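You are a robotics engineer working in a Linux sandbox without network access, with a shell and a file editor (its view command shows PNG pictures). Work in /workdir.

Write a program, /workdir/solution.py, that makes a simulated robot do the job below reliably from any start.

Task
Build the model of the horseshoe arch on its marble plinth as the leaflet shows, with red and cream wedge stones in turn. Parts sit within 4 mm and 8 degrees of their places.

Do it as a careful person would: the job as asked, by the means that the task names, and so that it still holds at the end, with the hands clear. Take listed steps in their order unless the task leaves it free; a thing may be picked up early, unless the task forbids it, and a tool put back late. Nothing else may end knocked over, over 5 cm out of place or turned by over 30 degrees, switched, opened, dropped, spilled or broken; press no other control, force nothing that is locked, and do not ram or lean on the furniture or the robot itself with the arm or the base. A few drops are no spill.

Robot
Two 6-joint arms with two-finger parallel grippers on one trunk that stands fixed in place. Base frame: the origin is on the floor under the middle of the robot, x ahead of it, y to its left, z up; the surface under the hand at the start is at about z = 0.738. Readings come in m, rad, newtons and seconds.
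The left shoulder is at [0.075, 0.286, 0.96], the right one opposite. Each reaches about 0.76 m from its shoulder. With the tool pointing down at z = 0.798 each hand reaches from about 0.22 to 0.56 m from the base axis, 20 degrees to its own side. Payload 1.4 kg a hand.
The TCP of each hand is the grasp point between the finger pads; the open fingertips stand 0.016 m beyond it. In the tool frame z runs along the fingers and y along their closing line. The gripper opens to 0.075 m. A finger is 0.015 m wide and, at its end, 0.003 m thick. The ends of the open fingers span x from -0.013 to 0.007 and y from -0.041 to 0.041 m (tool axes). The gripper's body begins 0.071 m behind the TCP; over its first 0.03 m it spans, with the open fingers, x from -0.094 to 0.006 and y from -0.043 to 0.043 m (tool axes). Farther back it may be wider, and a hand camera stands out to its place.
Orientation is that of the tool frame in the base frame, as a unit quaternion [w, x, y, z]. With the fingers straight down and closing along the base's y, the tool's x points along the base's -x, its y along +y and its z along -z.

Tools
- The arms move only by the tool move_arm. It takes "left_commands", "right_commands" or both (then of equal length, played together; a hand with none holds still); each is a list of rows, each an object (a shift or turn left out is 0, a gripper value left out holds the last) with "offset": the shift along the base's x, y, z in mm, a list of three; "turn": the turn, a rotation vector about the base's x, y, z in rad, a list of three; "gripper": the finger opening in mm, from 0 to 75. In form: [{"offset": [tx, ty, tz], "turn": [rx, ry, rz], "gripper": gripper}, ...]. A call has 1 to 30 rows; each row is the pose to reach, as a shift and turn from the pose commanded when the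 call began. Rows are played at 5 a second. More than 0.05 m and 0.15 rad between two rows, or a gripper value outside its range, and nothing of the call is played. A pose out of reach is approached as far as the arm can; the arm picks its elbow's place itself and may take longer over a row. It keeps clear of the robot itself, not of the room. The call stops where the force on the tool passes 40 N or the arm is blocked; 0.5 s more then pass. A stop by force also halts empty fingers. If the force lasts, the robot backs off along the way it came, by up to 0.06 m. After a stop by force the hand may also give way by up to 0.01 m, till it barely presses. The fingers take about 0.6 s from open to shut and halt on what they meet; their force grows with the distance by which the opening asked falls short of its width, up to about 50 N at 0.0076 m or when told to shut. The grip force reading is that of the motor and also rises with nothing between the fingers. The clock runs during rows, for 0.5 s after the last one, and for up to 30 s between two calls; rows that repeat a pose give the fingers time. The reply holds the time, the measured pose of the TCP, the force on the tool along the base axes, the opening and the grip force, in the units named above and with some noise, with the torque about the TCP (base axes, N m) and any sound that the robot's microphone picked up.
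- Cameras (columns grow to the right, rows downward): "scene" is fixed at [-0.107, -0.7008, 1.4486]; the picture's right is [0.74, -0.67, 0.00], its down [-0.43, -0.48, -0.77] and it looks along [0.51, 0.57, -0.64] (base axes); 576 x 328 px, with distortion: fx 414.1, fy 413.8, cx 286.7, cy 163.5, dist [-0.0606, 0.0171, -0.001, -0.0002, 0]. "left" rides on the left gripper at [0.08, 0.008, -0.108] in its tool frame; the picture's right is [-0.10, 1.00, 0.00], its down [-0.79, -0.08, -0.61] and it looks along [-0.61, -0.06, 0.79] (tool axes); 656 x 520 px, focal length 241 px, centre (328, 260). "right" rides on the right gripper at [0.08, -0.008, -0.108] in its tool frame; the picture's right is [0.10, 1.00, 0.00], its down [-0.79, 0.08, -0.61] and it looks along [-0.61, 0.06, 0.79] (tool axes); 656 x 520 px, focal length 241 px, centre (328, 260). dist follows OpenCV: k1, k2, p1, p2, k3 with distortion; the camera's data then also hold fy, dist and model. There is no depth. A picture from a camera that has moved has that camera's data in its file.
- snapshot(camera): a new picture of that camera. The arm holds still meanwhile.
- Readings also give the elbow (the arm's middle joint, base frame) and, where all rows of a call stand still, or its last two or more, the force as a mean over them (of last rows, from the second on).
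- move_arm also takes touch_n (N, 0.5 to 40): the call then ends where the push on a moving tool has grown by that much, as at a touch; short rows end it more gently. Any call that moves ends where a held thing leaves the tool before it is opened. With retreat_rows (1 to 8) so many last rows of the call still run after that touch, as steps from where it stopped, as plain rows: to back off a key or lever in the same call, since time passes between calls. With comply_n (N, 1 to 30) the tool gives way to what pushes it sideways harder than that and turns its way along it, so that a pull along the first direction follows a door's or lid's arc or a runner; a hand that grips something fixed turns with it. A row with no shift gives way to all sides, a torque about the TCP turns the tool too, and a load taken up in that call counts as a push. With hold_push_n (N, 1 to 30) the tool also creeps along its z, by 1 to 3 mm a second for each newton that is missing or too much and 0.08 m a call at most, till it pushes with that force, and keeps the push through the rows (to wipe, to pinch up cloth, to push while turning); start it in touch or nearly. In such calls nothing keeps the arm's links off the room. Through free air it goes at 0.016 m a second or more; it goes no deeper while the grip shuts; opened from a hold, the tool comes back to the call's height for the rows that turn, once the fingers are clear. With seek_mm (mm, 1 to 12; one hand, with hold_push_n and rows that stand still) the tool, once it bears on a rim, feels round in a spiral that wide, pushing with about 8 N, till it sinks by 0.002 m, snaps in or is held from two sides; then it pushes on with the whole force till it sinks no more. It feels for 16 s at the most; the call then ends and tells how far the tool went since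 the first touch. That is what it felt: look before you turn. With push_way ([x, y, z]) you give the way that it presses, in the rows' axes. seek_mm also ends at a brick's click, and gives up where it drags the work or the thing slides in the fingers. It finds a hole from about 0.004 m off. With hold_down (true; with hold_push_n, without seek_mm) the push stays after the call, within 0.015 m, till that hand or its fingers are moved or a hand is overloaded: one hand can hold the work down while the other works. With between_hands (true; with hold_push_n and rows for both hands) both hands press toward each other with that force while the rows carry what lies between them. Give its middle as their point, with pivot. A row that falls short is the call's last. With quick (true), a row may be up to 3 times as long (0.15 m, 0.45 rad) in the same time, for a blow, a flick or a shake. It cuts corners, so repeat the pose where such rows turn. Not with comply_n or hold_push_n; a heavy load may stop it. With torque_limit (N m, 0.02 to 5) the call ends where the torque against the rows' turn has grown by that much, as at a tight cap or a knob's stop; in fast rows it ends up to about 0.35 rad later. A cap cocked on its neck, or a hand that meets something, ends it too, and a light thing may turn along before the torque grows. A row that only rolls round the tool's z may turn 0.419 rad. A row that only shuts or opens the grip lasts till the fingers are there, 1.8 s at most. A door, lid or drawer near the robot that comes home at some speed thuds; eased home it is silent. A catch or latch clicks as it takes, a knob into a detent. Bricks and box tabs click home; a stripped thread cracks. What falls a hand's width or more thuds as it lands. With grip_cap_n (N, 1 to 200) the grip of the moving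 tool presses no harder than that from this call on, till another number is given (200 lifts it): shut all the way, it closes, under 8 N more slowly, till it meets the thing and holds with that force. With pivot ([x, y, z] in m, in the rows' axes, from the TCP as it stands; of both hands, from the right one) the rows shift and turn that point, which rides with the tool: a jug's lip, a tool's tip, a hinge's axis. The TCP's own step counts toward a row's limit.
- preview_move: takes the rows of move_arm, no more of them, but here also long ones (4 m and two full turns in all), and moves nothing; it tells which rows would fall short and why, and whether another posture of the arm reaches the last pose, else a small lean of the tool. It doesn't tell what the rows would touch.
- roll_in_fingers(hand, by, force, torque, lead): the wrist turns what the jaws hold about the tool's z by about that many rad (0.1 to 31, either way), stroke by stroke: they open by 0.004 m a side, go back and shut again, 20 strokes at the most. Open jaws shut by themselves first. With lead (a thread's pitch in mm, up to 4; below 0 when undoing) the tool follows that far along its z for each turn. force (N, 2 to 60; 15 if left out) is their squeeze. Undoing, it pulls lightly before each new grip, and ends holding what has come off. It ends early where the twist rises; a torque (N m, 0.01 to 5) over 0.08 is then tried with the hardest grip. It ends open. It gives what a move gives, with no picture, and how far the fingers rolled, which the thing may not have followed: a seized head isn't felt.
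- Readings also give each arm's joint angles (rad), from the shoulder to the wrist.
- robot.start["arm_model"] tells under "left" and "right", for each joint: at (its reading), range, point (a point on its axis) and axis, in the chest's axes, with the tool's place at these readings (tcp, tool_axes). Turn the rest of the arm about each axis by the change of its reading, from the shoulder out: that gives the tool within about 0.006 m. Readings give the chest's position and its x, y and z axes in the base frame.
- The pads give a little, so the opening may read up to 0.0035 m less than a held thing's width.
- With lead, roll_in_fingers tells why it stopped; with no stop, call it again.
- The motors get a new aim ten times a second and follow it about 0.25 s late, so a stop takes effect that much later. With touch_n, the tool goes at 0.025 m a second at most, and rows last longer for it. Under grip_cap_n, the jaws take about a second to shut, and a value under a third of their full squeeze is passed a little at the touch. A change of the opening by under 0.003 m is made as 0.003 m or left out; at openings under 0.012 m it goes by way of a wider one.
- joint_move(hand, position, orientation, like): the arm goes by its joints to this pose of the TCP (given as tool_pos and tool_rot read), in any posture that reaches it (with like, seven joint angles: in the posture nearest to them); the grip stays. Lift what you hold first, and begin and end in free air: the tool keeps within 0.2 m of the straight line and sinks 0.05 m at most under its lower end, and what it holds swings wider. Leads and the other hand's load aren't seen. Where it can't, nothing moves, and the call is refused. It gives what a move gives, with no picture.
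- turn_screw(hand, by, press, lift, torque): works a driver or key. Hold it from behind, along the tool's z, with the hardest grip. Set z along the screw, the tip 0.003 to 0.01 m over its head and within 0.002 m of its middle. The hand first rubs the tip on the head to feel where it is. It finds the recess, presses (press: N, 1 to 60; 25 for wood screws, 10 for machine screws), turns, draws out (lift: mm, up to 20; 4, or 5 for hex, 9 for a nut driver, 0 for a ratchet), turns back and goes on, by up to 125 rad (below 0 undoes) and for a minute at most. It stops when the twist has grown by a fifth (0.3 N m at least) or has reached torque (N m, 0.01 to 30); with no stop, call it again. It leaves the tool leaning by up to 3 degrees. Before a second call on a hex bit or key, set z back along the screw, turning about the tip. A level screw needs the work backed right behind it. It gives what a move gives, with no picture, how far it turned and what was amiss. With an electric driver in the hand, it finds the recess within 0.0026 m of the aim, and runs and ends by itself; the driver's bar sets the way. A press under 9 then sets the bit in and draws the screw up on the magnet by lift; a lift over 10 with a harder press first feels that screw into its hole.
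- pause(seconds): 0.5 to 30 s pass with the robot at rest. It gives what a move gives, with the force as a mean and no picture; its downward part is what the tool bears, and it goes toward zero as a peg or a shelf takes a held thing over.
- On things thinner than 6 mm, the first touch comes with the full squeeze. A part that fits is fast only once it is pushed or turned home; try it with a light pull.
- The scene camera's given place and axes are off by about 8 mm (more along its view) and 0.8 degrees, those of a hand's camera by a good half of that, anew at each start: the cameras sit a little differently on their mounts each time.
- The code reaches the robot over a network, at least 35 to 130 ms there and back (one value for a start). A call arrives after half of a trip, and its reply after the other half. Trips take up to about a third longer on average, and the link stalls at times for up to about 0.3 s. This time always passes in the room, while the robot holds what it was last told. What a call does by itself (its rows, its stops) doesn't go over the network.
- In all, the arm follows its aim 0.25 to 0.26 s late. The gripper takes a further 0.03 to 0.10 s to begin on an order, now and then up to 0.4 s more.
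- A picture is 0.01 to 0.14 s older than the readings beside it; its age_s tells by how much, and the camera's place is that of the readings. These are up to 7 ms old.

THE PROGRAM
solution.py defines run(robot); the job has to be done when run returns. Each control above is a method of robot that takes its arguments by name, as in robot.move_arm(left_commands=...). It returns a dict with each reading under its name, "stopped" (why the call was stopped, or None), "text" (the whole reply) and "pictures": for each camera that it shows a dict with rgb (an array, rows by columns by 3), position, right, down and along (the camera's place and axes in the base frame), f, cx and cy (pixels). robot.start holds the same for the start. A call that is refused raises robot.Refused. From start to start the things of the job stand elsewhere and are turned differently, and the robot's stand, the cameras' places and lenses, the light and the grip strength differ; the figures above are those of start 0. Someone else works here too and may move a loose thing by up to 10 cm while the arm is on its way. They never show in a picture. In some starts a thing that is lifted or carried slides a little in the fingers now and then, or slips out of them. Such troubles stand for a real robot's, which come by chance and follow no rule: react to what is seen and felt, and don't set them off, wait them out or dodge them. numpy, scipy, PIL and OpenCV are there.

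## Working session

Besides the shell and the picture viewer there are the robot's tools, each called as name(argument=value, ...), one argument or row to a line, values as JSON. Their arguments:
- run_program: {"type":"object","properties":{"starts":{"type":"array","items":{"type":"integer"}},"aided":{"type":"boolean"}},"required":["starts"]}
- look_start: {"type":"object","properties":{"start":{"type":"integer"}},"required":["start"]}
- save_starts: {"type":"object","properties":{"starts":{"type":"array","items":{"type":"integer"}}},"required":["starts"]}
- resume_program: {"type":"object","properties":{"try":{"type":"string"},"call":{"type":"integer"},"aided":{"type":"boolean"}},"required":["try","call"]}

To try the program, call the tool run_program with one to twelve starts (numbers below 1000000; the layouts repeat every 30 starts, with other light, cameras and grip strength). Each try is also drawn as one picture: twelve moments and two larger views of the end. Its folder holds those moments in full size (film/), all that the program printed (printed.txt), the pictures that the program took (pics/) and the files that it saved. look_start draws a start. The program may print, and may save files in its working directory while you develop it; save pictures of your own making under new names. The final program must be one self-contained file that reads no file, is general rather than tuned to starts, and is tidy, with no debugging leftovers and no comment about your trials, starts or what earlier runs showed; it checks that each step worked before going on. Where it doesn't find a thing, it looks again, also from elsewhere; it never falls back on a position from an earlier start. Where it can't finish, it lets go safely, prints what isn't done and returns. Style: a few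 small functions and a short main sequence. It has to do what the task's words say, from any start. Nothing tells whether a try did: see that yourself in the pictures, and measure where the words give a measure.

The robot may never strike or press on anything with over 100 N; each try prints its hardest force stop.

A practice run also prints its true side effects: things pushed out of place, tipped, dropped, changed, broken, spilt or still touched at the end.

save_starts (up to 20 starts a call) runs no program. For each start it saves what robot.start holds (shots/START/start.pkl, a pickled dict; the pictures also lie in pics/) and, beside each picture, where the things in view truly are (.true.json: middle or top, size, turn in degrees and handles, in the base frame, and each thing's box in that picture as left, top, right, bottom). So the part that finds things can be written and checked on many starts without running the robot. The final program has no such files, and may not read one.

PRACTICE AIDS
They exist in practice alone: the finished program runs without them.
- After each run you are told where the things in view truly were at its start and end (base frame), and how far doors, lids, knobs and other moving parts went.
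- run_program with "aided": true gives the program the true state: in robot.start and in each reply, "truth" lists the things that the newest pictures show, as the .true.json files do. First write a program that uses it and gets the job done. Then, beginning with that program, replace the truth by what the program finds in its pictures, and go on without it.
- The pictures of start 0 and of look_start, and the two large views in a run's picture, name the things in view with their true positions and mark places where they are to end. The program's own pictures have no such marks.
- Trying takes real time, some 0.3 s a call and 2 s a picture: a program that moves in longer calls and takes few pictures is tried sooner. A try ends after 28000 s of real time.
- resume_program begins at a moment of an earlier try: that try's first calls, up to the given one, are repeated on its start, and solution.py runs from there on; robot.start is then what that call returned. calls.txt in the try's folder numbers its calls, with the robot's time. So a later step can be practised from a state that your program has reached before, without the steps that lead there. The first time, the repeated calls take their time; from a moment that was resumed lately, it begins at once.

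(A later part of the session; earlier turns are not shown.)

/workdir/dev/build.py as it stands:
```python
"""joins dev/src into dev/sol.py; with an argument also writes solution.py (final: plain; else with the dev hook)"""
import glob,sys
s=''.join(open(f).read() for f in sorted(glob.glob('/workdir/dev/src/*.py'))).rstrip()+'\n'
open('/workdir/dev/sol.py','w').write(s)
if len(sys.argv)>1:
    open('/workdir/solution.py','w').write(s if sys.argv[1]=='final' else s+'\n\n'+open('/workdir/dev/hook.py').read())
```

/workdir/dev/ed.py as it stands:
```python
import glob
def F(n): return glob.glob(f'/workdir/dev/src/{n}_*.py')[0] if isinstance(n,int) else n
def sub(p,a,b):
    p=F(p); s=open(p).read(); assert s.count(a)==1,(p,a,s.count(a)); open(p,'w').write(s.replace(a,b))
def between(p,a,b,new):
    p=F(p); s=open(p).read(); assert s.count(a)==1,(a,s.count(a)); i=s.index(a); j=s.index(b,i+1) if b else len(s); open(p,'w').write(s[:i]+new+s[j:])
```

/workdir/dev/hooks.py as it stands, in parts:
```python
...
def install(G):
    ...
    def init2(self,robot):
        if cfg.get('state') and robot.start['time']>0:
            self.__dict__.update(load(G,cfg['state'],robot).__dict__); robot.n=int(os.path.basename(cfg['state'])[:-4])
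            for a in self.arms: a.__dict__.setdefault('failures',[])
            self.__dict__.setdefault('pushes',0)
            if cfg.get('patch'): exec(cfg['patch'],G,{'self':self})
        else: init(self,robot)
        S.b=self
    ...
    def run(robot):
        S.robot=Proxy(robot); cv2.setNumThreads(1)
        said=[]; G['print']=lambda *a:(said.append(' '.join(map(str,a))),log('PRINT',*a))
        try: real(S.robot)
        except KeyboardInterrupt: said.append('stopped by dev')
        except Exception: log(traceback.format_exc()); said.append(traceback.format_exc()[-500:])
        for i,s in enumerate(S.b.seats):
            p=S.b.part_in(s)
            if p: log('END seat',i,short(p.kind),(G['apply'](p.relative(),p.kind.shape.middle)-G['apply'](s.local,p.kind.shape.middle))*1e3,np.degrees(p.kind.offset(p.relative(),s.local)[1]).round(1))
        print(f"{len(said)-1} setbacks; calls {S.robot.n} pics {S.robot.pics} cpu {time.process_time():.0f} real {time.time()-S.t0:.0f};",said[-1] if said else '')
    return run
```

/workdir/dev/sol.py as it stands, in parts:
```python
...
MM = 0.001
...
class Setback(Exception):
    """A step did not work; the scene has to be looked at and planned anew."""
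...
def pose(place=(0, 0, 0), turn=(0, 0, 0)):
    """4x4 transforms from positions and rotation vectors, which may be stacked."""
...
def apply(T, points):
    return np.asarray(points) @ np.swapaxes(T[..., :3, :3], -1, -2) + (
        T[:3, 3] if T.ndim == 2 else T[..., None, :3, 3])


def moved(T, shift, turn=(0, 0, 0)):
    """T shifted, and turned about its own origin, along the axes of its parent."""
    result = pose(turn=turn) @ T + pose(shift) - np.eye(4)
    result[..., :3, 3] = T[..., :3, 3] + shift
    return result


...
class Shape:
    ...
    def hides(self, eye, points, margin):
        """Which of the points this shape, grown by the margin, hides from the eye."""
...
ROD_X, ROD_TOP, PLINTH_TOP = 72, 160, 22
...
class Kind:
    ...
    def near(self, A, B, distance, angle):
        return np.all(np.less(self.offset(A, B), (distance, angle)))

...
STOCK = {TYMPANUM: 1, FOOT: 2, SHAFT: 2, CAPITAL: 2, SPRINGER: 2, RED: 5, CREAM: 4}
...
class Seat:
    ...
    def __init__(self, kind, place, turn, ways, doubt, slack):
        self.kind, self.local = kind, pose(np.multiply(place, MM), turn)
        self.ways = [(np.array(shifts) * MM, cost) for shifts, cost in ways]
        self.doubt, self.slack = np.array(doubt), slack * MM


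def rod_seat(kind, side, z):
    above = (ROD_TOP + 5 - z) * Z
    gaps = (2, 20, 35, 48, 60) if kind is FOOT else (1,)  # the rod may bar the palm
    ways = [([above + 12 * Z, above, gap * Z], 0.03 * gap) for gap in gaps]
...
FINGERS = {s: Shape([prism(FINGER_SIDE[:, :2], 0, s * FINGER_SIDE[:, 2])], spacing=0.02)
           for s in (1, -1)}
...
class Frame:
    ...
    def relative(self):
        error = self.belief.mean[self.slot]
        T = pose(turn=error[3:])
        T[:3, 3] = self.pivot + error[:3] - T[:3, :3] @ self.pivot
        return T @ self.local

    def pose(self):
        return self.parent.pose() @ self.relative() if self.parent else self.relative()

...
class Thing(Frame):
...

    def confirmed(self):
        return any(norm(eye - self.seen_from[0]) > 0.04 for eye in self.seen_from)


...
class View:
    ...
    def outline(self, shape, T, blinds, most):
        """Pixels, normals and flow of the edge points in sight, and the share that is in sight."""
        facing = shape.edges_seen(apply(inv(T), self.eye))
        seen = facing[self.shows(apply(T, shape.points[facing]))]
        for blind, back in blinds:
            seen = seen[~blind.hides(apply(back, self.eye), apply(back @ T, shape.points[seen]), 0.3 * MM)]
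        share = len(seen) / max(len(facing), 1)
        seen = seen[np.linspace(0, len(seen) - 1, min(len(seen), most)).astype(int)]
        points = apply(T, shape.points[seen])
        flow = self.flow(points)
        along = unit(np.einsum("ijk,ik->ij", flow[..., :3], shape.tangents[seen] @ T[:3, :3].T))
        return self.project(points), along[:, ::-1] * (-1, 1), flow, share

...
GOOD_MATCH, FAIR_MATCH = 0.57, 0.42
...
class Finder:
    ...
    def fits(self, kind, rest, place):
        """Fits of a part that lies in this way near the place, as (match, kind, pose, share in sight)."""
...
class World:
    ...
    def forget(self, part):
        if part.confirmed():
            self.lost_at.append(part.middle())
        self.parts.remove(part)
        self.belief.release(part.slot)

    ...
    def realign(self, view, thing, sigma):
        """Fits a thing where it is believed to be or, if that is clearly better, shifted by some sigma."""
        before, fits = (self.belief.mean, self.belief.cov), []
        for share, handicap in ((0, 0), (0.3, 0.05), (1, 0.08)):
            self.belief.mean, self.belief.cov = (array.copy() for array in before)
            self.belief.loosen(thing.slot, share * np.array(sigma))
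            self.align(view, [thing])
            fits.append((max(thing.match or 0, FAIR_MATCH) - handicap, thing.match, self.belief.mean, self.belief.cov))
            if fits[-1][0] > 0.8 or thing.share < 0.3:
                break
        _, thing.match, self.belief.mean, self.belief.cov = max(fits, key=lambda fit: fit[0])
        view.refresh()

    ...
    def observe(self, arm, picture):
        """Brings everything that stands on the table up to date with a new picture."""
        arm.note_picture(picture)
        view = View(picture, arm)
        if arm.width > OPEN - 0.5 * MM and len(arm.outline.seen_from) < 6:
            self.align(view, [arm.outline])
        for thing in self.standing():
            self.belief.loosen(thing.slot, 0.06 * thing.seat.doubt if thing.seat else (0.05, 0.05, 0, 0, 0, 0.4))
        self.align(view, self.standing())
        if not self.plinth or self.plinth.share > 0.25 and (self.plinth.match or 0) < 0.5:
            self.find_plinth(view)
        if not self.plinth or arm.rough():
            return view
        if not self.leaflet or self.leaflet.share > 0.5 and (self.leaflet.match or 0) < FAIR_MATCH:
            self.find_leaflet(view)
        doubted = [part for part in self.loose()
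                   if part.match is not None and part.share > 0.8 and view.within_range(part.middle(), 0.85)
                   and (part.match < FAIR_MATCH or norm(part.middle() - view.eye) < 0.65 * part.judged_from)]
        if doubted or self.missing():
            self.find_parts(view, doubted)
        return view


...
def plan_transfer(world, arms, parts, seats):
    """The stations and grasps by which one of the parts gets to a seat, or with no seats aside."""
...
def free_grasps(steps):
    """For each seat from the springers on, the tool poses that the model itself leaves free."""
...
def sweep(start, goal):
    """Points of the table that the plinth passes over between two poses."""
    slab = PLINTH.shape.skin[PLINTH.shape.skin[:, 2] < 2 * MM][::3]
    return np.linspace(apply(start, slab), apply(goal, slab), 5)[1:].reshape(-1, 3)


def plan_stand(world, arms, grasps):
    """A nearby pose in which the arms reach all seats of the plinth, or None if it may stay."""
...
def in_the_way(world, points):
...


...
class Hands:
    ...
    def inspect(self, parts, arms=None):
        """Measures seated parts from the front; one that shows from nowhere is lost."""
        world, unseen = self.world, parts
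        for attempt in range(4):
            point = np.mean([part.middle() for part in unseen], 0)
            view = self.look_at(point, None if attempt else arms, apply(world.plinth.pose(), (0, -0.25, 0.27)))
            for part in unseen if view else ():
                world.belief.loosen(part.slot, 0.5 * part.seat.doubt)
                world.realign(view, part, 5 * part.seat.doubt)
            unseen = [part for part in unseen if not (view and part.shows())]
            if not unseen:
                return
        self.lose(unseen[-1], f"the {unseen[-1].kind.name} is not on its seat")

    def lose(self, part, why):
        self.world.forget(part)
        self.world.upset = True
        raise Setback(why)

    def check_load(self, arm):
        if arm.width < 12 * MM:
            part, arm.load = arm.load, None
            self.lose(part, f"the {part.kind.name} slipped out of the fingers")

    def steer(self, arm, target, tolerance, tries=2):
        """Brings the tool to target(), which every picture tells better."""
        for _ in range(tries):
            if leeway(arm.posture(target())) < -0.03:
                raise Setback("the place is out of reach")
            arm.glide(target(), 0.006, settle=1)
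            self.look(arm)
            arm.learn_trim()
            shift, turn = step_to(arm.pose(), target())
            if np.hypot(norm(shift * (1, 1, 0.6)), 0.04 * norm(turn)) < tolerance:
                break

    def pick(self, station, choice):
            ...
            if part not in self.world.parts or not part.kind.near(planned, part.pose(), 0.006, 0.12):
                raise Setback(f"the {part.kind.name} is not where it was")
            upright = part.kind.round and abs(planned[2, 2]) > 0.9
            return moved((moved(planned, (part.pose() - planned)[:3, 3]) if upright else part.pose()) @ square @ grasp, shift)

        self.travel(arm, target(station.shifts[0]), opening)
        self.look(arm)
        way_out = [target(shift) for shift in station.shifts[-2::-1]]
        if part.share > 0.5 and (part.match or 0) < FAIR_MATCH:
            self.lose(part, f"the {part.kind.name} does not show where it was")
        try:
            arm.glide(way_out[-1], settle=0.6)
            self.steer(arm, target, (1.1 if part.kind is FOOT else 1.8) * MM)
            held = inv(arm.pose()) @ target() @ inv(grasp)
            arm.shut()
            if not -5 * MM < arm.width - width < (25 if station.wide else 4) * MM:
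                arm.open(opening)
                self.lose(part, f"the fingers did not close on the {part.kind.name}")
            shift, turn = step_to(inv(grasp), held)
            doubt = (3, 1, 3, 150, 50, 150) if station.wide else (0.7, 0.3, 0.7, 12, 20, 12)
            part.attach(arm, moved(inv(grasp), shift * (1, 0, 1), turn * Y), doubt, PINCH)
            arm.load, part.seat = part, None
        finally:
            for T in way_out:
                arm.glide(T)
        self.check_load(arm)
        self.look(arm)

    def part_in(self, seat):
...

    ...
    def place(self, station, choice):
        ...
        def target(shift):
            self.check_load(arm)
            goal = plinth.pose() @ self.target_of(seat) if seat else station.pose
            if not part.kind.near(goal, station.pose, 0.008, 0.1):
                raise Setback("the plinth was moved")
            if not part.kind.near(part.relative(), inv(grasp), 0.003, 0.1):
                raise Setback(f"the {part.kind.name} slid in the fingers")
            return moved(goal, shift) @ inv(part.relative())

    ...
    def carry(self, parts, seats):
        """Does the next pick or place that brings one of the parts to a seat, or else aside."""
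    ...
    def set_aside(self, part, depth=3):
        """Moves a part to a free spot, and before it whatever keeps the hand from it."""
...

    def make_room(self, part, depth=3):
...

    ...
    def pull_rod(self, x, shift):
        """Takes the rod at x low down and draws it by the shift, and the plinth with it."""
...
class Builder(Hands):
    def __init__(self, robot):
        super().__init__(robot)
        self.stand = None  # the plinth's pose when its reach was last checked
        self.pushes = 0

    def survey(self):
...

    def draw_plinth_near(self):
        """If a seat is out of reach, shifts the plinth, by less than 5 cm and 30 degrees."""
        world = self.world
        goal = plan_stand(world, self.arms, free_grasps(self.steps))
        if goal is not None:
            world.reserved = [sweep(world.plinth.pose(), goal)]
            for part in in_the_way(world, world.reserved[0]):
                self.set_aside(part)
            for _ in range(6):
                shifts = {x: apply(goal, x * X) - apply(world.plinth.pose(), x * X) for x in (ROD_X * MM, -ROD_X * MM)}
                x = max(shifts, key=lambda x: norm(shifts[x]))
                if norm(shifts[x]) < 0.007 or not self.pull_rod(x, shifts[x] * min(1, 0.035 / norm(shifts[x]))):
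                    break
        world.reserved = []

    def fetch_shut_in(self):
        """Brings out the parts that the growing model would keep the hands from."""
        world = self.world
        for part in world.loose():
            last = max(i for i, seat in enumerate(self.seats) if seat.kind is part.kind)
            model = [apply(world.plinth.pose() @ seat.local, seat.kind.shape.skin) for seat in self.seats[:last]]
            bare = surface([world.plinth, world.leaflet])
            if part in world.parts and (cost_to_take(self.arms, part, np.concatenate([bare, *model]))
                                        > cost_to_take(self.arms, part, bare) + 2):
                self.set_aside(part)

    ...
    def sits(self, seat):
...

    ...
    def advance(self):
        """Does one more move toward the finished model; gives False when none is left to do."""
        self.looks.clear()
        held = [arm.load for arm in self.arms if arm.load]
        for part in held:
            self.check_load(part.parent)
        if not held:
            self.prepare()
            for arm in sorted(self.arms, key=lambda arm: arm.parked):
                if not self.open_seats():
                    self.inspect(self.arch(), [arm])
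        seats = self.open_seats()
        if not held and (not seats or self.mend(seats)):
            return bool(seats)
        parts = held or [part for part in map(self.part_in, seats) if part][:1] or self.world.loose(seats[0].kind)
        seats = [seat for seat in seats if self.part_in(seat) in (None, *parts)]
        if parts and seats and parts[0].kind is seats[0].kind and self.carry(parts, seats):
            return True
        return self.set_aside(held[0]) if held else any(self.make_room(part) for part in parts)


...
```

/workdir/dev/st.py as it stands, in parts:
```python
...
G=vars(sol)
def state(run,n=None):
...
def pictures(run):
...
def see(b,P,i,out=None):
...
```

```bash
cd /workdir/dev; export OMP_NUM_THREADS=1; cat > e1.py <<'E'
from ed import *
sub(40,"if fits[-1][0] > 0.8 or thing.share < 0.3:","if fits[-1][0] > 0.8 or not thing.share:")
sub(30,"""            seen = seen[~blind.hides(apply(back, self.eye), apply(back @ T, shape.points[seen]), 0.3 * MM)]
""","""            margin = 0.3 * MM if blind in FINGERS.values() else -0.8 * MM  # parts that touch share their edges
            seen = seen[~blind.hides(apply(back, self.eye), apply(back @ T, shape.points[seen]), margin)]
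""")
between(60,"""            if not unseen:
                return
""","    def steer(","""            if not unseen:
                return
        gone = [part for part in unseen if not any(
            other.seat.rests_on(part.seat) for other in parts if other not in unseen)]
        if gone:
            self.lose(gone, "is not on its seat")

    def lose(self, parts, why):
        for part in parts:
            self.world.forget(part)
        self.world.upset = True
        raise Setback(f"the {parts[0].kind.name} {why}")

    def check_load(self, arm):
        if arm.width < 12 * MM:
            part, arm.load = arm.load, None
            self.lose([part], "slipped out of the fingers")

""")
sub(60,'''"""Measures seated parts from the front; one that shows from nowhere is lost."""''','''"""Measures seated parts from the front; one that neither shows nor bears another is lost."""''')
sub(60,'self.lose(part, f"the {part.kind.name} does not show where it was")','self.lose([part], "does not show where it was")')
sub(60,'self.lose(part, f"the fingers did not close on the {part.kind.name}")','self.lose([part], "was not between the fingers")')
sub(60,"""            arm.load, part.seat = part, None
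""","""            arm.load, part.seat = part, None
            way_out = [moved(arm.goal, shift) for shift in station.shifts[-2::-1]]
""")
sub(20,"""        self.doubt, self.slack = np.array(doubt), slack * MM
""","""        self.doubt, self.slack = np.array(doubt), slack * MM

    def rests_on(self, other):
        (x, _, z), (other_x, _, other_z) = self.local[:3, 3], other.local[:3, 3]
        return z > other_z and x * other_x >= 0
""")
sub(30,"""    def confirmed(self):""","""    def amiss(self):
        return self.share > 0.5 and (self.match or 0) < FAIR_MATCH

    def confirmed(self):""")
sub(60,"if part.share > 0.5 and (part.match or 0) < FAIR_MATCH:","if part.amiss():")
sub(40,"self.leaflet.share > 0.5 and (self.leaflet.match or 0) < FAIR_MATCH:","self.leaflet.amiss():")
sub(60,"if not part.kind.near(part.relative(), inv(grasp), 0.003, 0.1):","if seat and part.amiss() or not part.kind.near(part.relative(), inv(grasp), 0.003, 0.1):")
between(60,"    def draw_plinth_near(self):","    def fetch_shut_in",'''    def draw_plinth_near(self):
        """If a seat is out of reach, shifts the plinth, by less than 5 cm and 30 degrees."""
        world = self.world
        if self.next_stand is None:
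            self.next_stand = plan_stand(world, self.arms, free_grasps(self.steps))
        if self.next_stand is not None:
            world.reserved = [sweep(world.plinth.pose(), self.next_stand)]
            for part in in_the_way(world, world.reserved[0]):
                self.set_aside(part)
            for _ in range(6):
                shifts = {x: apply(self.next_stand - world.plinth.pose(), x * X) for x in (ROD_X * MM, -ROD_X * MM)}
                x = max(shifts, key=lambda x: norm(shifts[x]))
                if norm(shifts[x]) < 0.007 or not self.pull_rod(x, shifts[x] * min(1, 0.035 / norm(shifts[x]))):
                    break
        world.reserved, self.next_stand = [], None

''')
sub(60,"""        self.pushes = 0
""","""        self.next_stand, self.pushes = None, 0
""")
between(60,"        seats = [seat for seat in seats if self.part_in(seat) in (None, *parts)]","",'''        if not parts:
            self.world.expected, self.world.upset = dict(STOCK), True
            raise Setback(f"a {seats[0].kind.name} was not found")
        seats = [seat for seat in seats if self.part_in(seat) in (None, *parts) and seat.kind is parts[0].kind]
        if seats and not (held and held[0].amiss()) and self.carry(parts, seats):
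            return True
        return self.set_aside(held[0]) if held else any(self.make_room(part) for part in parts)

    def let_go(self):
        """Puts down what a hand still holds; gives False when there is no more to do."""
        return any(self.set_aside(arm.load) for arm in self.arms if arm.load)


def persist(move, patience):
    """Repeats a move until it has no more to do, or the same thing has gone wrong too often."""
    setbacks = []
    for _ in range(200):
        try:
            if not move():
                return
        except Setback as setback:
            print("Setback:", setback)
            setbacks.append(str(setback))
            if setbacks.count(str(setback)) > patience or len(setbacks) > 5 * patience:
                return


def run(robot):
    builder = Builder(robot)
    persist(builder.advance, 8)
    persist(builder.let_go, 2)
    left = [seat.kind.name for seat in builder.seats if not builder.sits(seat)]
    print("Not in place: " + ", ".join(left) if left else "The arch is built.")
''')
sub('hooks.py',"self.__dict__.setdefault('pushes',0)","self.__dict__.setdefault('pushes',0); self.__dict__.setdefault('next_stand',None)")
sub('hooks.py',"cpu {time.process_time():.0f} real","cpu {time.process_time():.0f} MB {__import__('resource').getrusage(0).ru_maxrss>>10} real")
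E
python e1.py; python build.py x; cat > tmem.py <<'E'
from st import *
import resource
print(resource.getrusage(0).ru_maxrss>>10)
run='017_start9'
b=state(run,728); P=pictures(run); w=b.world
see(b,P,9); print(resource.getrusage(0).ru_maxrss>>10)
b=state(run,873); sol.plan_transfer(b.world,b.arms,[b.part_in(b.seats[12])],[]); print(resource.getrusage(0).ru_maxrss>>10)
E
python tmem.py; free -m; df -h /workdir | tail -1; du -sh ../runs
```

```text
88
168
168
               total        used        free      shared  buff/cache   available
Mem:            3984         366        3494          13         353        3618
Swap:              0           0           0
/dev/vda        252G  4.7G   77G   6% /
2.7G	../runs
```

```bash
cd /workdir/dev; echo '{"max_time":2600,"trace":["survey","look_at","inspect","pick","place","advance_to","push_home","set_aside","make_room","pull_rod","draw_plinth_near","fetch_shut_in"]}' > cfg.json; rm -f ../STOP
```

```text
(no output)
```

run_program(
  starts=[60,61,62,63,64,66,67,68,69,70],
  aided=true,
)

```text
start 60: the program ran to its end; ended at 2351 s after 879 calls; force stops 0; side effects: none; picture: runs/018_start60/film.png
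truly, at the start (base frame, m): marble plinth middle [0.475, -0.041, 0.825], turned 88.0 degrees; column foot middle [0.228, 0.153, 0.753], turned -4.0 degrees; column shaft middle [0.297, -0.111, 0.78], turned -164.0 degrees; column capital middle [0.319, 0.173, 0.757], turned 177.0 degrees; springer block middle [0.588, 0.163, 0.763], turned 98.0 degrees; column foot middle [0.558, -0.441, 0.753], turned -87.0 degrees; column shaft middle [0.418, -0.517, 0.78], turned -31.0 degrees; column capital middle [0.407, -0.227, 0.757], turned -112.0 degrees; springer block middle [0.375, -0.37, 0.763], turned -90.0 degrees; tympanum panel middle [0.506, 0.279, 0.789], turned 20.0 degrees; red wedge stone middle [0.243, 0.079, 0.758], turned -70.0 degrees; cream wedge stone middle [0.338, -0.203, 0.758], turned -78.0 degrees; red wedge stone middle [0.481, 0.166, 0.758], turned -64.0 degrees; cream wedge stone middle [0.337, -0.277, 0.758], turned -79.0 degrees; red wedge stone middle [0.361, -0.052, 0.758], turned -58.0 degrees; cream wedge stone middle [0.387, 0.066, 0.758], turned -92.0 degrees
truly, at the end (base frame, m): marble plinth middle [0.475, -0.041, 0.825], turned 88.0 degrees; column shaft middle [0.473, -0.113, 0.818], turned -140.0 degrees; column foot middle [0.473, -0.113, 0.775], turned 165.0 degrees; column capital middle [0.473, -0.113, 0.865], turned -99.0 degrees; red wedge stone middle [0.508, -0.378, 0.758], turned -60.0 degrees
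11 setbacks; calls 879 pics 339 cpu 739 MB 216 real 3025; Not in place: cream wedge stone, red wedge stone

start 61: the program ran to its end; ended at 1697 s after 826 calls; force stops 1, the hardest at 51 N; side effects: arch tympanum is still touched; picture: runs/018_start61/film.png
truly, at the start (base frame, m): marble plinth middle [0.447, -0.021, 0.812], turned -95.0 degrees; column foot middle [0.582, 0.044, 0.74], turned -99.0 degrees; column shaft middle [0.546, 0.324, 0.767], turned 74.0 degrees; column capital middle [0.48, 0.362, 0.744], turned -179.0 degrees; springer block middle [0.611, 0.193, 0.75], turned 98.0 degrees; column foot middle [0.51, -0.407, 0.74], turned 81.0 degrees; column shaft middle [0.37, -0.371, 0.767], turned -121.0 degrees; column capital middle [0.514, -0.343, 0.744], turned 96.0 degrees; springer block middle [0.372, -0.453, 0.75], turned -112.0 degrees; tympanum panel middle [0.325, 0.33, 0.776], turned 11.0 degrees; red wedge stone middle [0.313, 0.151, 0.745], turned -74.0 degrees; cream wedge stone middle [0.44, -0.251, 0.745], turned -57.0 degrees; red wedge stone middle [0.55, 0.225, 0.745], turned -90.0 degrees; cream wedge stone middle [0.311, -0.282, 0.745], turned -117.0 degrees; red wedge stone middle [0.341, -0.132, 0.745], turned -100.0 degrees; cream wedge stone middle [0.384, 0.208, 0.745], turned -118.0 degrees
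truly, at the end (base frame, m): marble plinth middle [0.447, -0.021, 0.812], turned -95.0 degrees; springer block middle [0.442, -0.089, 0.882], turned -99.0 degrees; column foot middle [0.441, -0.094, 0.762], turned 116.0 degrees; column shaft middle [0.441, -0.093, 0.805], turned -106.0 degrees; column capital middle [0.44, -0.093, 0.852], turned 126.0 degrees; tympanum panel middle [0.47, -0.363, 0.83], turned 60.0 degrees; red wedge stone middle [0.313, 0.151, 0.745], turned -74.0 degrees; cream wedge stone middle [0.44, -0.251, 0.745], turned -57.0 degrees; red wedge stone middle [0.55, 0.225, 0.745], turned -90.0 degrees; cream wedge stone middle [0.311, -0.282, 0.745], turned -117.0 degrees; red wedge stone middle [0.341, -0.132, 0.745], turned -100.0 degrees; cream wedge stone middle [0.384, 0.208, 0.745], turned -118.0 degrees; red wedge stone middle [0.609, -0.163, 0.745], turned -122.0 degrees; cream wedge stone middle [0.303, -0.032, 0.745], turned -76.0 degrees; red wedge stone middle [0.379, -0.217, 0.745], turned -79.0 degrees; arch leaflet middle [0.757, -0.041, 0.865], turned -86.0 degrees
28 setbacks; calls 826 pics 353 cpu 227 MB 225 real 3270; Not in place: tympanum panel, red wedge stone, red wedge stone, cream wedge stone, cream wedge stone, red wedge stone, red wedge stone, cream wedge stone, cream wedge stone, red wedge stone

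start 62: the program ran to its end; ended at 351 s after 142 calls; force stops 0; side effects: arch plinth is still touched; picture: runs/018_start62/film.png
truly, at the start (base frame, m): marble plinth middle [0.524, 0.047, 0.816], turned -125.0 degrees; column foot middle [0.528, 0.404, 0.744], turned 124.0 degrees; column shaft middle [0.435, 0.453, 0.771], turned -6.0 degrees; column capital middle [0.703, 0.401, 0.748], turned -175.0 degrees; springer block middle [0.488, 0.231, 0.754], turned -147.0 degrees; column foot middle [0.387, -0.338, 0.744], turned 179.0 degrees; column shaft middle [0.622, -0.165, 0.771], turned 109.0 degrees; column capital middle [0.636, -0.225, 0.748], turned 172.0 degrees; springer block middle [0.487, -0.139, 0.754], turned 59.0 degrees; tympanum panel middle [0.432, 0.538, 0.781], turned -159.0 degrees; red wedge stone middle [0.358, 0.217, 0.749], turned -110.0 degrees; cream wedge stone middle [0.396, -0.14, 0.749], turned -82.0 degrees; red wedge stone middle [0.629, 0.322, 0.749], turned -123.0 degrees; cream wedge stone middle [0.426, -0.248, 0.749], turned -110.0 degrees; red wedge stone middle [0.336, 0.019, 0.749], turned -74.0 degrees; cream wedge stone middle [0.455, 0.315, 0.749], turned -107.0 degrees
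truly, at the end (base frame, m): marble plinth middle [0.507, 0.133, 0.816], turned -131.0 degrees; column foot middle [0.528, 0.404, 0.744], turned 124.0 degrees; column shaft middle [0.435, 0.453, 0.771], turned -6.0 degrees; column capital middle [0.703, 0.401, 0.748], turned -175.0 degrees; springer block middle [0.488, 0.231, 0.754], turned -147.0 degrees; column foot middle [0.387, -0.338, 0.744], turned 179.0 degrees; column shaft middle [0.622, -0.165, 0.771], turned 109.0 degrees; column capital middle [0.636, -0.225, 0.748], turned 172.0 degrees; springer block middle [0.487, -0.139, 0.754], turned 59.0 degrees; tympanum panel middle [0.432, 0.538, 0.781], turned -159.0 degrees; cream wedge stone middle [0.396, -0.14, 0.749], turned -82.0 degrees; red wedge stone middle [0.629, 0.322, 0.749], turned -123.0 degrees; cream wedge stone middle [0.426, -0.248, 0.749], turned -110.0 degrees; cream wedge stone middle [0.455, 0.315, 0.749], turned -107.0 degrees; red wedge stone middle [0.491, -0.238, 0.749], turned -102.0 degrees; cream wedge stone middle [0.38, 0.298, 0.749], turned -60.0 degrees
9 setbacks; calls 142 pics 43 cpu 46 MB 227 real 439; Not in place: column foot, column foot, column shaft, column shaft, column capital, column capital, springer block, springer block, tympanum panel, red wedge stone, red wedge stone, cream wedge stone, cream wedge stone, red wedge stone, red wedge stone, cream wedge stone, cream wedge stone, red wedge stone

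start 63: the program ran to its end; ended at 335 s after 142 calls; force stops 0; side effects: arch foot1 is still touched; picture: runs/018_start63/film.png
truly, at the start (base frame, m): marble plinth middle [0.506, 0.128, 0.815], turned -84.0 degrees; column foot middle [0.485, 0.4, 0.743], turned -99.0 degrees; column shaft middle [0.293, 0.168, 0.77], turned 53.0 degrees; column capital middle [0.548, 0.556, 0.747], turned -156.0 degrees; springer block middle [0.4, 0.461, 0.753], turned -152.0 degrees; column foot middle [0.62, -0.252, 0.743], turned -75.0 degrees; column shaft middle [0.464, -0.111, 0.77], turned 64.0 degrees; column capital middle [0.539, -0.156, 0.747], turned -146.0 degrees; springer block middle [0.461, -0.195, 0.753], turned 109.0 degrees; tympanum panel middle [0.379, 0.594, 0.78], turned 141.0 degrees; red wedge stone middle [0.365, 0.289, 0.748], turned -118.0 degrees; cream wedge stone middle [0.351, 0.047, 0.748], turned -63.0 degrees; red wedge stone middle [0.537, 0.353, 0.748], turned -95.0 degrees; cream wedge stone middle [0.388, -0.154, 0.748], turned -81.0 degrees; red wedge stone middle [0.361, 0.141, 0.748], turned -74.0 degrees; cream wedge stone middle [0.468, 0.321, 0.748], turned -120.0 degrees
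truly, at the end (base frame, m): marble plinth middle [0.466, 0.12, 0.815], turned -72.0 degrees; column foot middle [0.444, 0.188, 0.765], turned -73.0 degrees; column shaft middle [0.293, 0.168, 0.77], turned 53.0 degrees; column capital middle [0.548, 0.556, 0.747], turned -156.0 degrees; springer block middle [0.4, 0.461, 0.753], turned -152.0 degrees; column foot middle [0.616, -0.253, 0.776], turned -75.0 degrees; column shaft middle [0.464, -0.111, 0.77], turned 64.0 degrees; column capital middle [0.539, -0.156, 0.747], turned -146.0 degrees; springer block middle [0.461, -0.195, 0.753], turned 109.0 degrees; tympanum panel middle [0.379, 0.594, 0.78], turned 141.0 degrees; red wedge stone middle [0.365, 0.289, 0.748], turned -118.0 degrees; cream wedge stone middle [0.351, 0.047, 0.748], turned -63.0 degrees; red wedge stone middle [0.537, 0.353, 0.748], turned -95.0 degrees; cream wedge stone middle [0.388, -0.154, 0.748], turned -81.0 degrees; red wedge stone middle [0.361, 0.141, 0.748], turned -74.0 degrees; cream wedge stone middle [0.468, 0.321, 0.748], turned -120.0 degrees
0 setbacks; calls 142 pics 47 cpu 68 MB 192 real 470; Not in place: column foot, column shaft, column shaft, column capital, column capital, springer block, springer block, tympanum panel, red wedge stone, red wedge stone, cream wedge stone, cream wedge stone, red wedge stone, red wedge stone, cream wedge stone, cream wedge stone, red wedge stone

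start 64: the program ran to its end; ended at 2166 s after 989 calls; force stops 0; side effects: none; picture: runs/018_start64/film.png
truly, at the start (base frame, m): marble plinth middle [0.507, 0.058, 0.828], turned -92.0 degrees; column foot middle [0.471, 0.549, 0.756], turned -80.0 degrees; column shaft middle [0.317, 0.328, 0.783], turned 56.0 degrees; column capital middle [0.509, 0.335, 0.76], turned -128.0 degrees; springer block middle [0.548, 0.508, 0.766], turned 34.0 degrees; column foot middle [0.507, -0.136, 0.756], turned 99.0 degrees; column shaft middle [0.563, -0.335, 0.783], turned -106.0 degrees; column capital middle [0.531, -0.235, 0.76], turned -58.0 degrees; springer block middle [0.547, -0.422, 0.766], turned 55.0 degrees; tympanum panel middle [0.402, 0.367, 0.792], turned 115.0 degrees; red wedge stone middle [0.352, 0.208, 0.761], turned -102.0 degrees; cream wedge stone middle [0.422, -0.156, 0.761], turned -109.0 degrees; red wedge stone middle [0.513, 0.243, 0.761], turned -79.0 degrees; cream wedge stone middle [0.337, -0.234, 0.761], turned -104.0 degrees; red wedge stone middle [0.367, 0.005, 0.761], turned -83.0 degrees; cream wedge stone middle [0.413, 0.229, 0.761], turned -95.0 degrees
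truly, at the end (base frame, m): marble plinth middle [0.465, 0.058, 0.828], turned -86.0 degrees; column foot middle [0.459, 0.13, 0.778], turned -133.0 degrees; column shaft middle [0.46, 0.131, 0.821], turned -80.0 degrees; column capital middle [0.46, 0.13, 0.868], turned 175.0 degrees; springer block middle [0.47, -0.009, 0.898], turned -90.0 degrees; column foot middle [0.47, -0.013, 0.778], turned 88.0 degrees; column shaft middle [0.47, -0.013, 0.821], turned -39.0 degrees; column capital middle [0.47, -0.013, 0.868], turned -18.0 degrees; springer block middle [0.461, 0.126, 0.898], turned 94.0 degrees; tympanum panel middle [0.466, 0.059, 0.933], turned 94.0 degrees; red wedge stone middle [0.46, 0.136, 0.929], turned -86.0 degrees; cream wedge stone middle [0.422, -0.156, 0.761], turned -109.0 degrees; red wedge stone middle [0.388, -0.248, 0.761], turned 120.0 degrees; cream wedge stone middle [0.543, -0.108, 0.761], turned -172.0 degrees; red wedge stone middle [0.321, -0.062, 0.761], turned 110.0 degrees; cream wedge stone middle [0.53, -0.339, 0.761], turned -120.0 degrees
18 setbacks; calls 989 pics 379 cpu 361 MB 208 real 3169; Not in place: red wedge stone, cream wedge stone, cream wedge stone, red wedge stone, red wedge stone, cream wedge stone, cream wedge stone, red wedge stone

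start 66: the program ran to its end; ended at 2134 s after 924 calls; force stops 0; side effects: arch wedge7 is still touched; arch wedge8 is still touched; picture: runs/018_start66/film.png
truly, at the start (base frame, m): marble plinth middle [0.479, -0.019, 0.816], turned -100.0 degrees; column foot middle [0.447, 0.36, 0.744], turned 95.0 degrees; column shaft middle [0.499, 0.237, 0.771], turned -129.0 degrees; column capital middle [0.599, 0.031, 0.748], turned 4.0 degrees; springer block middle [0.75, 0.371, 0.754], turned 1.0 degrees; column foot middle [0.51, -0.349, 0.744], turned -5.0 degrees; column shaft middle [0.679, -0.267, 0.771], turned 134.0 degrees; column capital middle [0.613, -0.176, 0.748], turned -88.0 degrees; springer block middle [0.469, -0.533, 0.754], turned 105.0 degrees; tympanum panel middle [0.543, 0.389, 0.78], turned -128.0 degrees; red wedge stone middle [0.37, 0.238, 0.748], turned -129.0 degrees; cream wedge stone middle [0.452, -0.204, 0.748], turned -98.0 degrees; red wedge stone middle [0.643, 0.166, 0.748], turned -89.0 degrees; cream wedge stone middle [0.33, -0.268, 0.748], turned -106.0 degrees; red wedge stone middle [0.35, -0.041, 0.748], turned -81.0 degrees; cream wedge stone middle [0.423, 0.175, 0.748], turned -93.0 degrees
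truly, at the end (base frame, m): marble plinth middle [0.479, -0.019, 0.816], turned -100.0 degrees; column foot middle [0.491, 0.052, 0.766], turned 115.0 degrees; column shaft middle [0.491, 0.052, 0.809], turned -139.0 degrees; column capital middle [0.492, 0.052, 0.856], turned -49.0 degrees; springer block middle [0.468, -0.087, 0.886], turned -100.0 degrees; column foot middle [0.467, -0.091, 0.766], turned 9.0 degrees; column shaft middle [0.467, -0.091, 0.809], turned 95.0 degrees; column capital middle [0.467, -0.091, 0.856], turned -111.0 degrees; springer block middle [0.491, 0.048, 0.886], turned 79.0 degrees; tympanum panel middle [0.479, -0.021, 0.92], turned 80.0 degrees; red wedge stone middle [0.491, 0.054, 0.916], turned -97.0 degrees; red wedge stone middle [0.376, -0.271, 0.748], turned 93.0 degrees; red wedge stone middle [0.466, -0.095, 0.916], turned -102.0 degrees; cream wedge stone middle [0.475, -0.046, 0.972], turned 79.0 degrees; cream wedge stone middle [0.49, 0.043, 0.939], turned -98.0 degrees; red wedge stone middle [0.488, 0.033, 0.968], turned 80.0 degrees
18 setbacks; calls 924 pics 364 cpu 414 MB 215 real 2874; Not in place: red wedge stone, cream wedge stone, cream wedge stone, red wedge stone

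start 67: the program ran to its end; ended at 1757 s after 842 calls; force stops 1, the hardest at 50 N; side effects: arch wedge6 is still touched; picture: runs/018_start67/film.png
truly, at the start (base frame, m): marble plinth middle [0.474, 0.026, 0.815], turned -96.0 degrees; column foot middle [0.446, 0.279, 0.743], turned -150.0 degrees; column shaft middle [0.532, 0.213, 0.77], turned -132.0 degrees; column capital middle [0.424, 0.381, 0.747], turned 118.0 degrees; springer block middle [0.65, 0.408, 0.753], turned 107.0 degrees; column foot middle [0.424, -0.337, 0.743], turned -118.0 degrees; column shaft middle [0.532, -0.158, 0.77], turned 53.0 degrees; column capital middle [0.481, -0.222, 0.747], turned -177.0 degrees; springer block middle [0.353, -0.37, 0.753], turned 127.0 degrees; tympanum panel middle [0.319, 0.313, 0.779], turned -80.0 degrees; red wedge stone middle [0.31, 0.158, 0.747], turned -67.0 degrees; cream wedge stone middle [0.415, -0.164, 0.747], turned -99.0 degrees; red wedge stone middle [0.569, 0.28, 0.747], turned -102.0 degrees; cream wedge stone middle [0.405, -0.249, 0.747], turned -123.0 degrees; red wedge stone middle [0.479, -0.156, 0.747], turned -68.0 degrees; cream wedge stone middle [0.396, 0.198, 0.747], turned -82.0 degrees
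truly, at the end (base frame, m): marble plinth middle [0.474, 0.026, 0.815], turned -96.0 degrees; column foot middle [0.481, 0.098, 0.765], turned 144.0 degrees; column foot middle [0.466, -0.046, 0.765], turned -124.0 degrees; tympanum panel middle [0.474, 0.027, 0.919], turned -96.0 degrees; cream wedge stone middle [0.415, -0.164, 0.747], turned -99.0 degrees; red wedge stone middle [0.47, -0.013, 0.956], turned 84.0 degrees; cream wedge stone middle [0.466, -0.042, 0.938], turned -97.0 degrees; red wedge stone middle [0.479, 0.076, 0.958], turned 83.0 degrees; cream wedge stone middle [0.367, 0.227, 0.747], turned 150.0 degrees; red wedge stone middle [0.356, 0.324, 0.796], turned 65.0 degrees; cream wedge stone middle [0.481, 0.093, 0.939], turned -96.0 degrees; red wedge stone middle [0.463, -0.055, 0.916], turned -95.0 degrees
11 setbacks; calls 842 pics 344 cpu 293 MB 210 real 3114; Not in place: red wedge stone, cream wedge stone, cream wedge stone, red wedge stone

start 68: the program ran to its end; ended at 2605 s after 1125 calls; force stops 1, the hardest at 99 N; side effects: none; picture: runs/018_start68/film.png
truly, at the start (base frame, m): marble plinth middle [0.498, -0.049, 0.82], turned -104.0 degrees; column foot middle [0.547, 0.173, 0.748], turned 56.0 degrees; column shaft middle [0.434, 0.363, 0.775], turned -95.0 degrees; column capital middle [0.586, 0.268, 0.752], turned 89.0 degrees; springer block middle [0.509, 0.381, 0.758], turned 8.0 degrees; column foot middle [0.606, -0.15, 0.748], turned -178.0 degrees; column shaft middle [0.626, -0.238, 0.775], turned 34.0 degrees; column capital middle [0.362, -0.198, 0.752], turned 8.0 degrees; springer block middle [0.459, -0.414, 0.758], turned -165.0 degrees; tympanum panel middle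 [0.351, 0.39, 0.784], turned 67.0 degrees; red wedge stone middle [0.447, 0.246, 0.752], turned -86.0 degrees; cream wedge stone middle [0.467, -0.272, 0.752], turned -118.0 degrees; red wedge stone middle [0.517, 0.256, 0.752], turned -83.0 degrees; cream wedge stone middle [0.366, -0.292, 0.752], turned -116.0 degrees; red wedge stone middle [0.387, -0.065, 0.752], turned -78.0 degrees; cream wedge stone middle [0.427, 0.168, 0.752], turned -102.0 degrees
truly, at the end (base frame, m): marble plinth middle [0.498, -0.049, 0.82], turned -104.0 degrees; column foot middle [0.516, 0.021, 0.77], turned 70.0 degrees; column shaft middle [0.516, 0.021, 0.813], turned -129.0 degrees; column capital middle [0.516, 0.021, 0.86], turned 64.0 degrees; springer block middle [0.515, 0.017, 0.89], turned 76.0 degrees; column foot middle [0.48, -0.119, 0.77], turned -179.0 degrees; column shaft middle [0.481, -0.119, 0.813], turned 78.0 degrees; column capital middle [0.481, -0.119, 0.86], turned -16.0 degrees; springer block middle [0.482, -0.115, 0.89], turned -105.0 degrees; tympanum panel middle [0.498, -0.048, 0.924], turned -105.0 degrees; red wedge stone middle [0.518, 0.024, 0.92], turned -105.0 degrees; cream wedge stone middle [0.347, -0.146, 0.752], turned -60.0 degrees; red wedge stone middle [0.641, -0.123, 0.759], turned -6.0 degrees; red wedge stone middle [0.48, -0.121, 0.92], turned 74.0 degrees; cream wedge stone middle [0.376, 0.351, 0.752], turned -150.0 degrees; cream wedge stone middle [0.515, 0.014, 0.944], turned -105.0 degrees
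12 setbacks; calls 1125 pics 432 cpu 525 MB 226 real 3675; stopped by dev

start 69: the program ran to its end; ended at 392 s after 157 calls; force stops 0; side effects: none; picture: runs/018_start69/film.png
truly, at the start (base frame, m): marble plinth middle [0.461, 0.027, 0.817], turned -94.0 degrees; column foot middle [0.489, 0.412, 0.745], turned -171.0 degrees; column shaft middle [0.408, 0.278, 0.772], turned 12.0 degrees; column capital middle [0.479, 0.278, 0.749], turned -117.0 degrees; springer block middle [0.331, 0.131, 0.755], turned 172.0 degrees; column foot middle [0.333, -0.327, 0.745], turned -49.0 degrees; column shaft middle [0.465, -0.412, 0.772], turned 92.0 degrees; column capital middle [0.34, -0.246, 0.749], turned 106.0 degrees; springer block middle [0.444, -0.318, 0.755], turned 146.0 degrees; tympanum panel middle [0.244, 0.443, 0.781], turned -82.0 degrees; red wedge stone middle [0.251, 0.19, 0.75], turned -93.0 degrees; cream wedge stone middle [0.33, -0.025, 0.75], turned -56.0 degrees; red wedge stone middle [0.423, 0.35, 0.75], turned -102.0 degrees; cream wedge stone middle [0.38, -0.156, 0.75], turned -89.0 degrees; red wedge stone middle [0.262, 0.007, 0.75], turned -76.0 degrees; cream wedge stone middle [0.316, 0.228, 0.75], turned -58.0 degrees
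truly, at the end (base frame, m): 
2 setbacks; calls 157 pics 63 cpu 84 MB 225 real 572; Not in place: column capital, springer block, springer block, tympanum panel, red wedge stone, red wedge stone, cream wedge stone, cream wedge stone, red wedge stone, red wedge stone, cream wedge stone, cream wedge stone, red wedge stone

start 70: the program ran to its end; ended at 1398 s after 561 calls; force stops 0; side effects: none; picture: runs/018_start70/film.png
truly, at the start (base frame, m): marble plinth middle [0.537, 0.043, 0.824], turned -98.0 degrees; column foot middle [0.754, 0.336, 0.752], turned 72.0 degrees; column shaft middle [0.616, -0.06, 0.779], turned 74.0 degrees; column capital middle [0.492, 0.419, 0.756], turned 36.0 degrees; springer block middle [0.461, 0.313, 0.762], turned 68.0 degrees; column foot middle [0.522, -0.237, 0.752], turned -102.0 degrees; column shaft middle [0.488, -0.368, 0.779], turned -4.0 degrees; column capital middle [0.343, -0.22, 0.756], turned 53.0 degrees; springer block middle [0.589, -0.323, 0.762], turned -116.0 degrees; tympanum panel middle [0.63, 0.392, 0.788], turned -109.0 degrees; red wedge stone middle [0.439, 0.156, 0.756], turned -86.0 degrees; cream wedge stone middle [0.451, -0.204, 0.756], turned -127.0 degrees; red wedge stone middle [0.575, 0.255, 0.756], turned -128.0 degrees; cream wedge stone middle [0.462, -0.307, 0.756], turned -117.0 degrees; red wedge stone middle [0.493, -0.131, 0.756], turned -90.0 degrees; cream wedge stone middle [0.441, 0.243, 0.756], turned -96.0 degrees
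truly, at the end (base frame, m): marble plinth middle [0.49, 0.048, 0.824], turned -87.0 degrees; column foot middle [0.487, 0.12, 0.79], turned -30.0 degrees; column shaft middle [0.616, -0.06, 0.779], turned 74.0 degrees; column capital middle [0.492, 0.419, 0.756], turned 36.0 degrees; springer block middle [0.461, 0.313, 0.762], turned 68.0 degrees; column foot middle [0.486, 0.121, 0.774], turned -96.0 degrees; column shaft middle [0.488, -0.368, 0.779], turned -4.0 degrees; column capital middle [0.343, -0.22, 0.756], turned 53.0 degrees; springer block middle [0.589, -0.323, 0.762], turned -116.0 degrees; tympanum panel middle [0.63, 0.392, 0.788], turned -109.0 degrees; red wedge stone middle [0.516, 0.3, 0.756], turned -91.0 degrees; cream wedge stone middle [0.451, -0.204, 0.756], turned -127.0 degrees; red wedge stone middle [0.571, 0.254, 0.756], turned -130.0 degrees; cream wedge stone middle [0.462, -0.307, 0.756], turned -117.0 degrees; red wedge stone middle [0.493, -0.131, 0.756], turned -90.0 degrees; cream wedge stone middle [0.441, 0.243, 0.756], turned -96.0 degrees
14 setbacks; calls 561 pics 200 cpu 325 MB 211 real 1484; Not in place: column foot, column foot, column shaft, column shaft, column capital, column capital, springer block, springer block, tympanum panel, red wedge stone, red wedge stone, cream wedge stone, cream wedge stone, red wedge stone, red wedge stone, cream wedge stone, cream wedge stone, red wedge stone
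```

```bash
cd /workdir/runs; for r in 018_*; do echo "== $r"; grep "PRINT Setback" $r/log.txt | awk '{n=$1; $1=$2=$3=$4=$5=""; s=substr($0,6,60); if(s!=p){printf "%s%s @%s", (p?"\n":""), s, n} else printf ",%s", n; p=s} END{print ""}'; done
```

```text
== 018_start60
the red wedge stone slid in the fingers @316
the cream wedge stone does not show where it was @482
a cream wedge stone was not found @527,571,615,659,703,747,791,835,879
== 018_start61
stopped in row 7 (right hand): the held thing left the tool; @65
the column foot slipped out of the fingers @67
the column shaft slid in the fingers @140
the column capital is not where it was @182
the tympanum panel slid in the fingers @295,297
the tympanum panel did not go in @367,441
the arm fell short @457
the tympanum panel did not go in @509,561
the tympanum panel slid in the fingers @579
the arm fell short @584,589
the tympanum panel is not where it was @591
stopped in row 9 (right hand): the force on the tool passed  @596
the tympanum panel does not show where it was @598
the tympanum panel slid in the fingers @622
the tympanum panel did not go in @686
the tympanum panel slid in the fingers @688,786,796,806,818,820
the arm fell short @821
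the tympanum panel slid in the fingers @824,826
== 018_start62
the arm fell short @50,75,86,95,106,107,119,130,142
== 018_start63

== 018_start64
the arm fell short @53
stopped in row 7 (right hand): the held thing left the tool; @263
the springer block slipped out of the fingers @263
the tympanum panel did not go in @380
the tympanum panel slid in the fingers @450
the red wedge stone does not show where it was @703
the arm fell short @773,780,787,788,789
the red wedge stone slid in the fingers @791
the red wedge stone is not on its seat @828
the red wedge stone does not show where it was @914
the arm fell short @975
the red wedge stone slid in the fingers @981
the arm fell short @982,983
== 018_start66
the red wedge stone slid in the fingers @330,332
the red wedge stone does not show where it was @546
a red wedge stone was not found @589,631,673
the cream wedge stone slid in the fingers @729
the cream wedge stone does not show where it was @737,779,826
the red wedge stone slid in the fingers @887,895,905,907
the arm fell short @914
the red wedge stone slid in the fingers @916,918,924
== 018_start67
the tympanum panel did not go in @307,385
the cream wedge stone slid in the fingers @710,737
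the red wedge stone does not show where it was @746
the arm fell short @820,827,834,839
stopped in row 18 (left hand): the force on the tool passed  @840
the red wedge stone slid in the fingers @842
== 018_start68
the red wedge stone was not between the fingers @340
the red wedge stone slid in the fingers @395,397
the red wedge stone does not show where it was @626
the red wedge stone slid in the fingers @684,704
the arm fell short @723,728,733
stopped in row 30 (right hand): the force on the tool passed @734
the red wedge stone slid in the fingers @736
the cream wedge stone does not show where it was @817
== 018_start69
stopped in row 6 (right hand): the held thing left the tool; @130
the column capital slipped out of the fingers @132
== 018_start70
the arm fell short @71
the column foot does not show where it was @103
the column foot is not on its seat @135
the column foot slid in the fingers @187
the column foot is not on its seat @201
a column foot was not found @241,281,321,361,401,441,481,521,561
```

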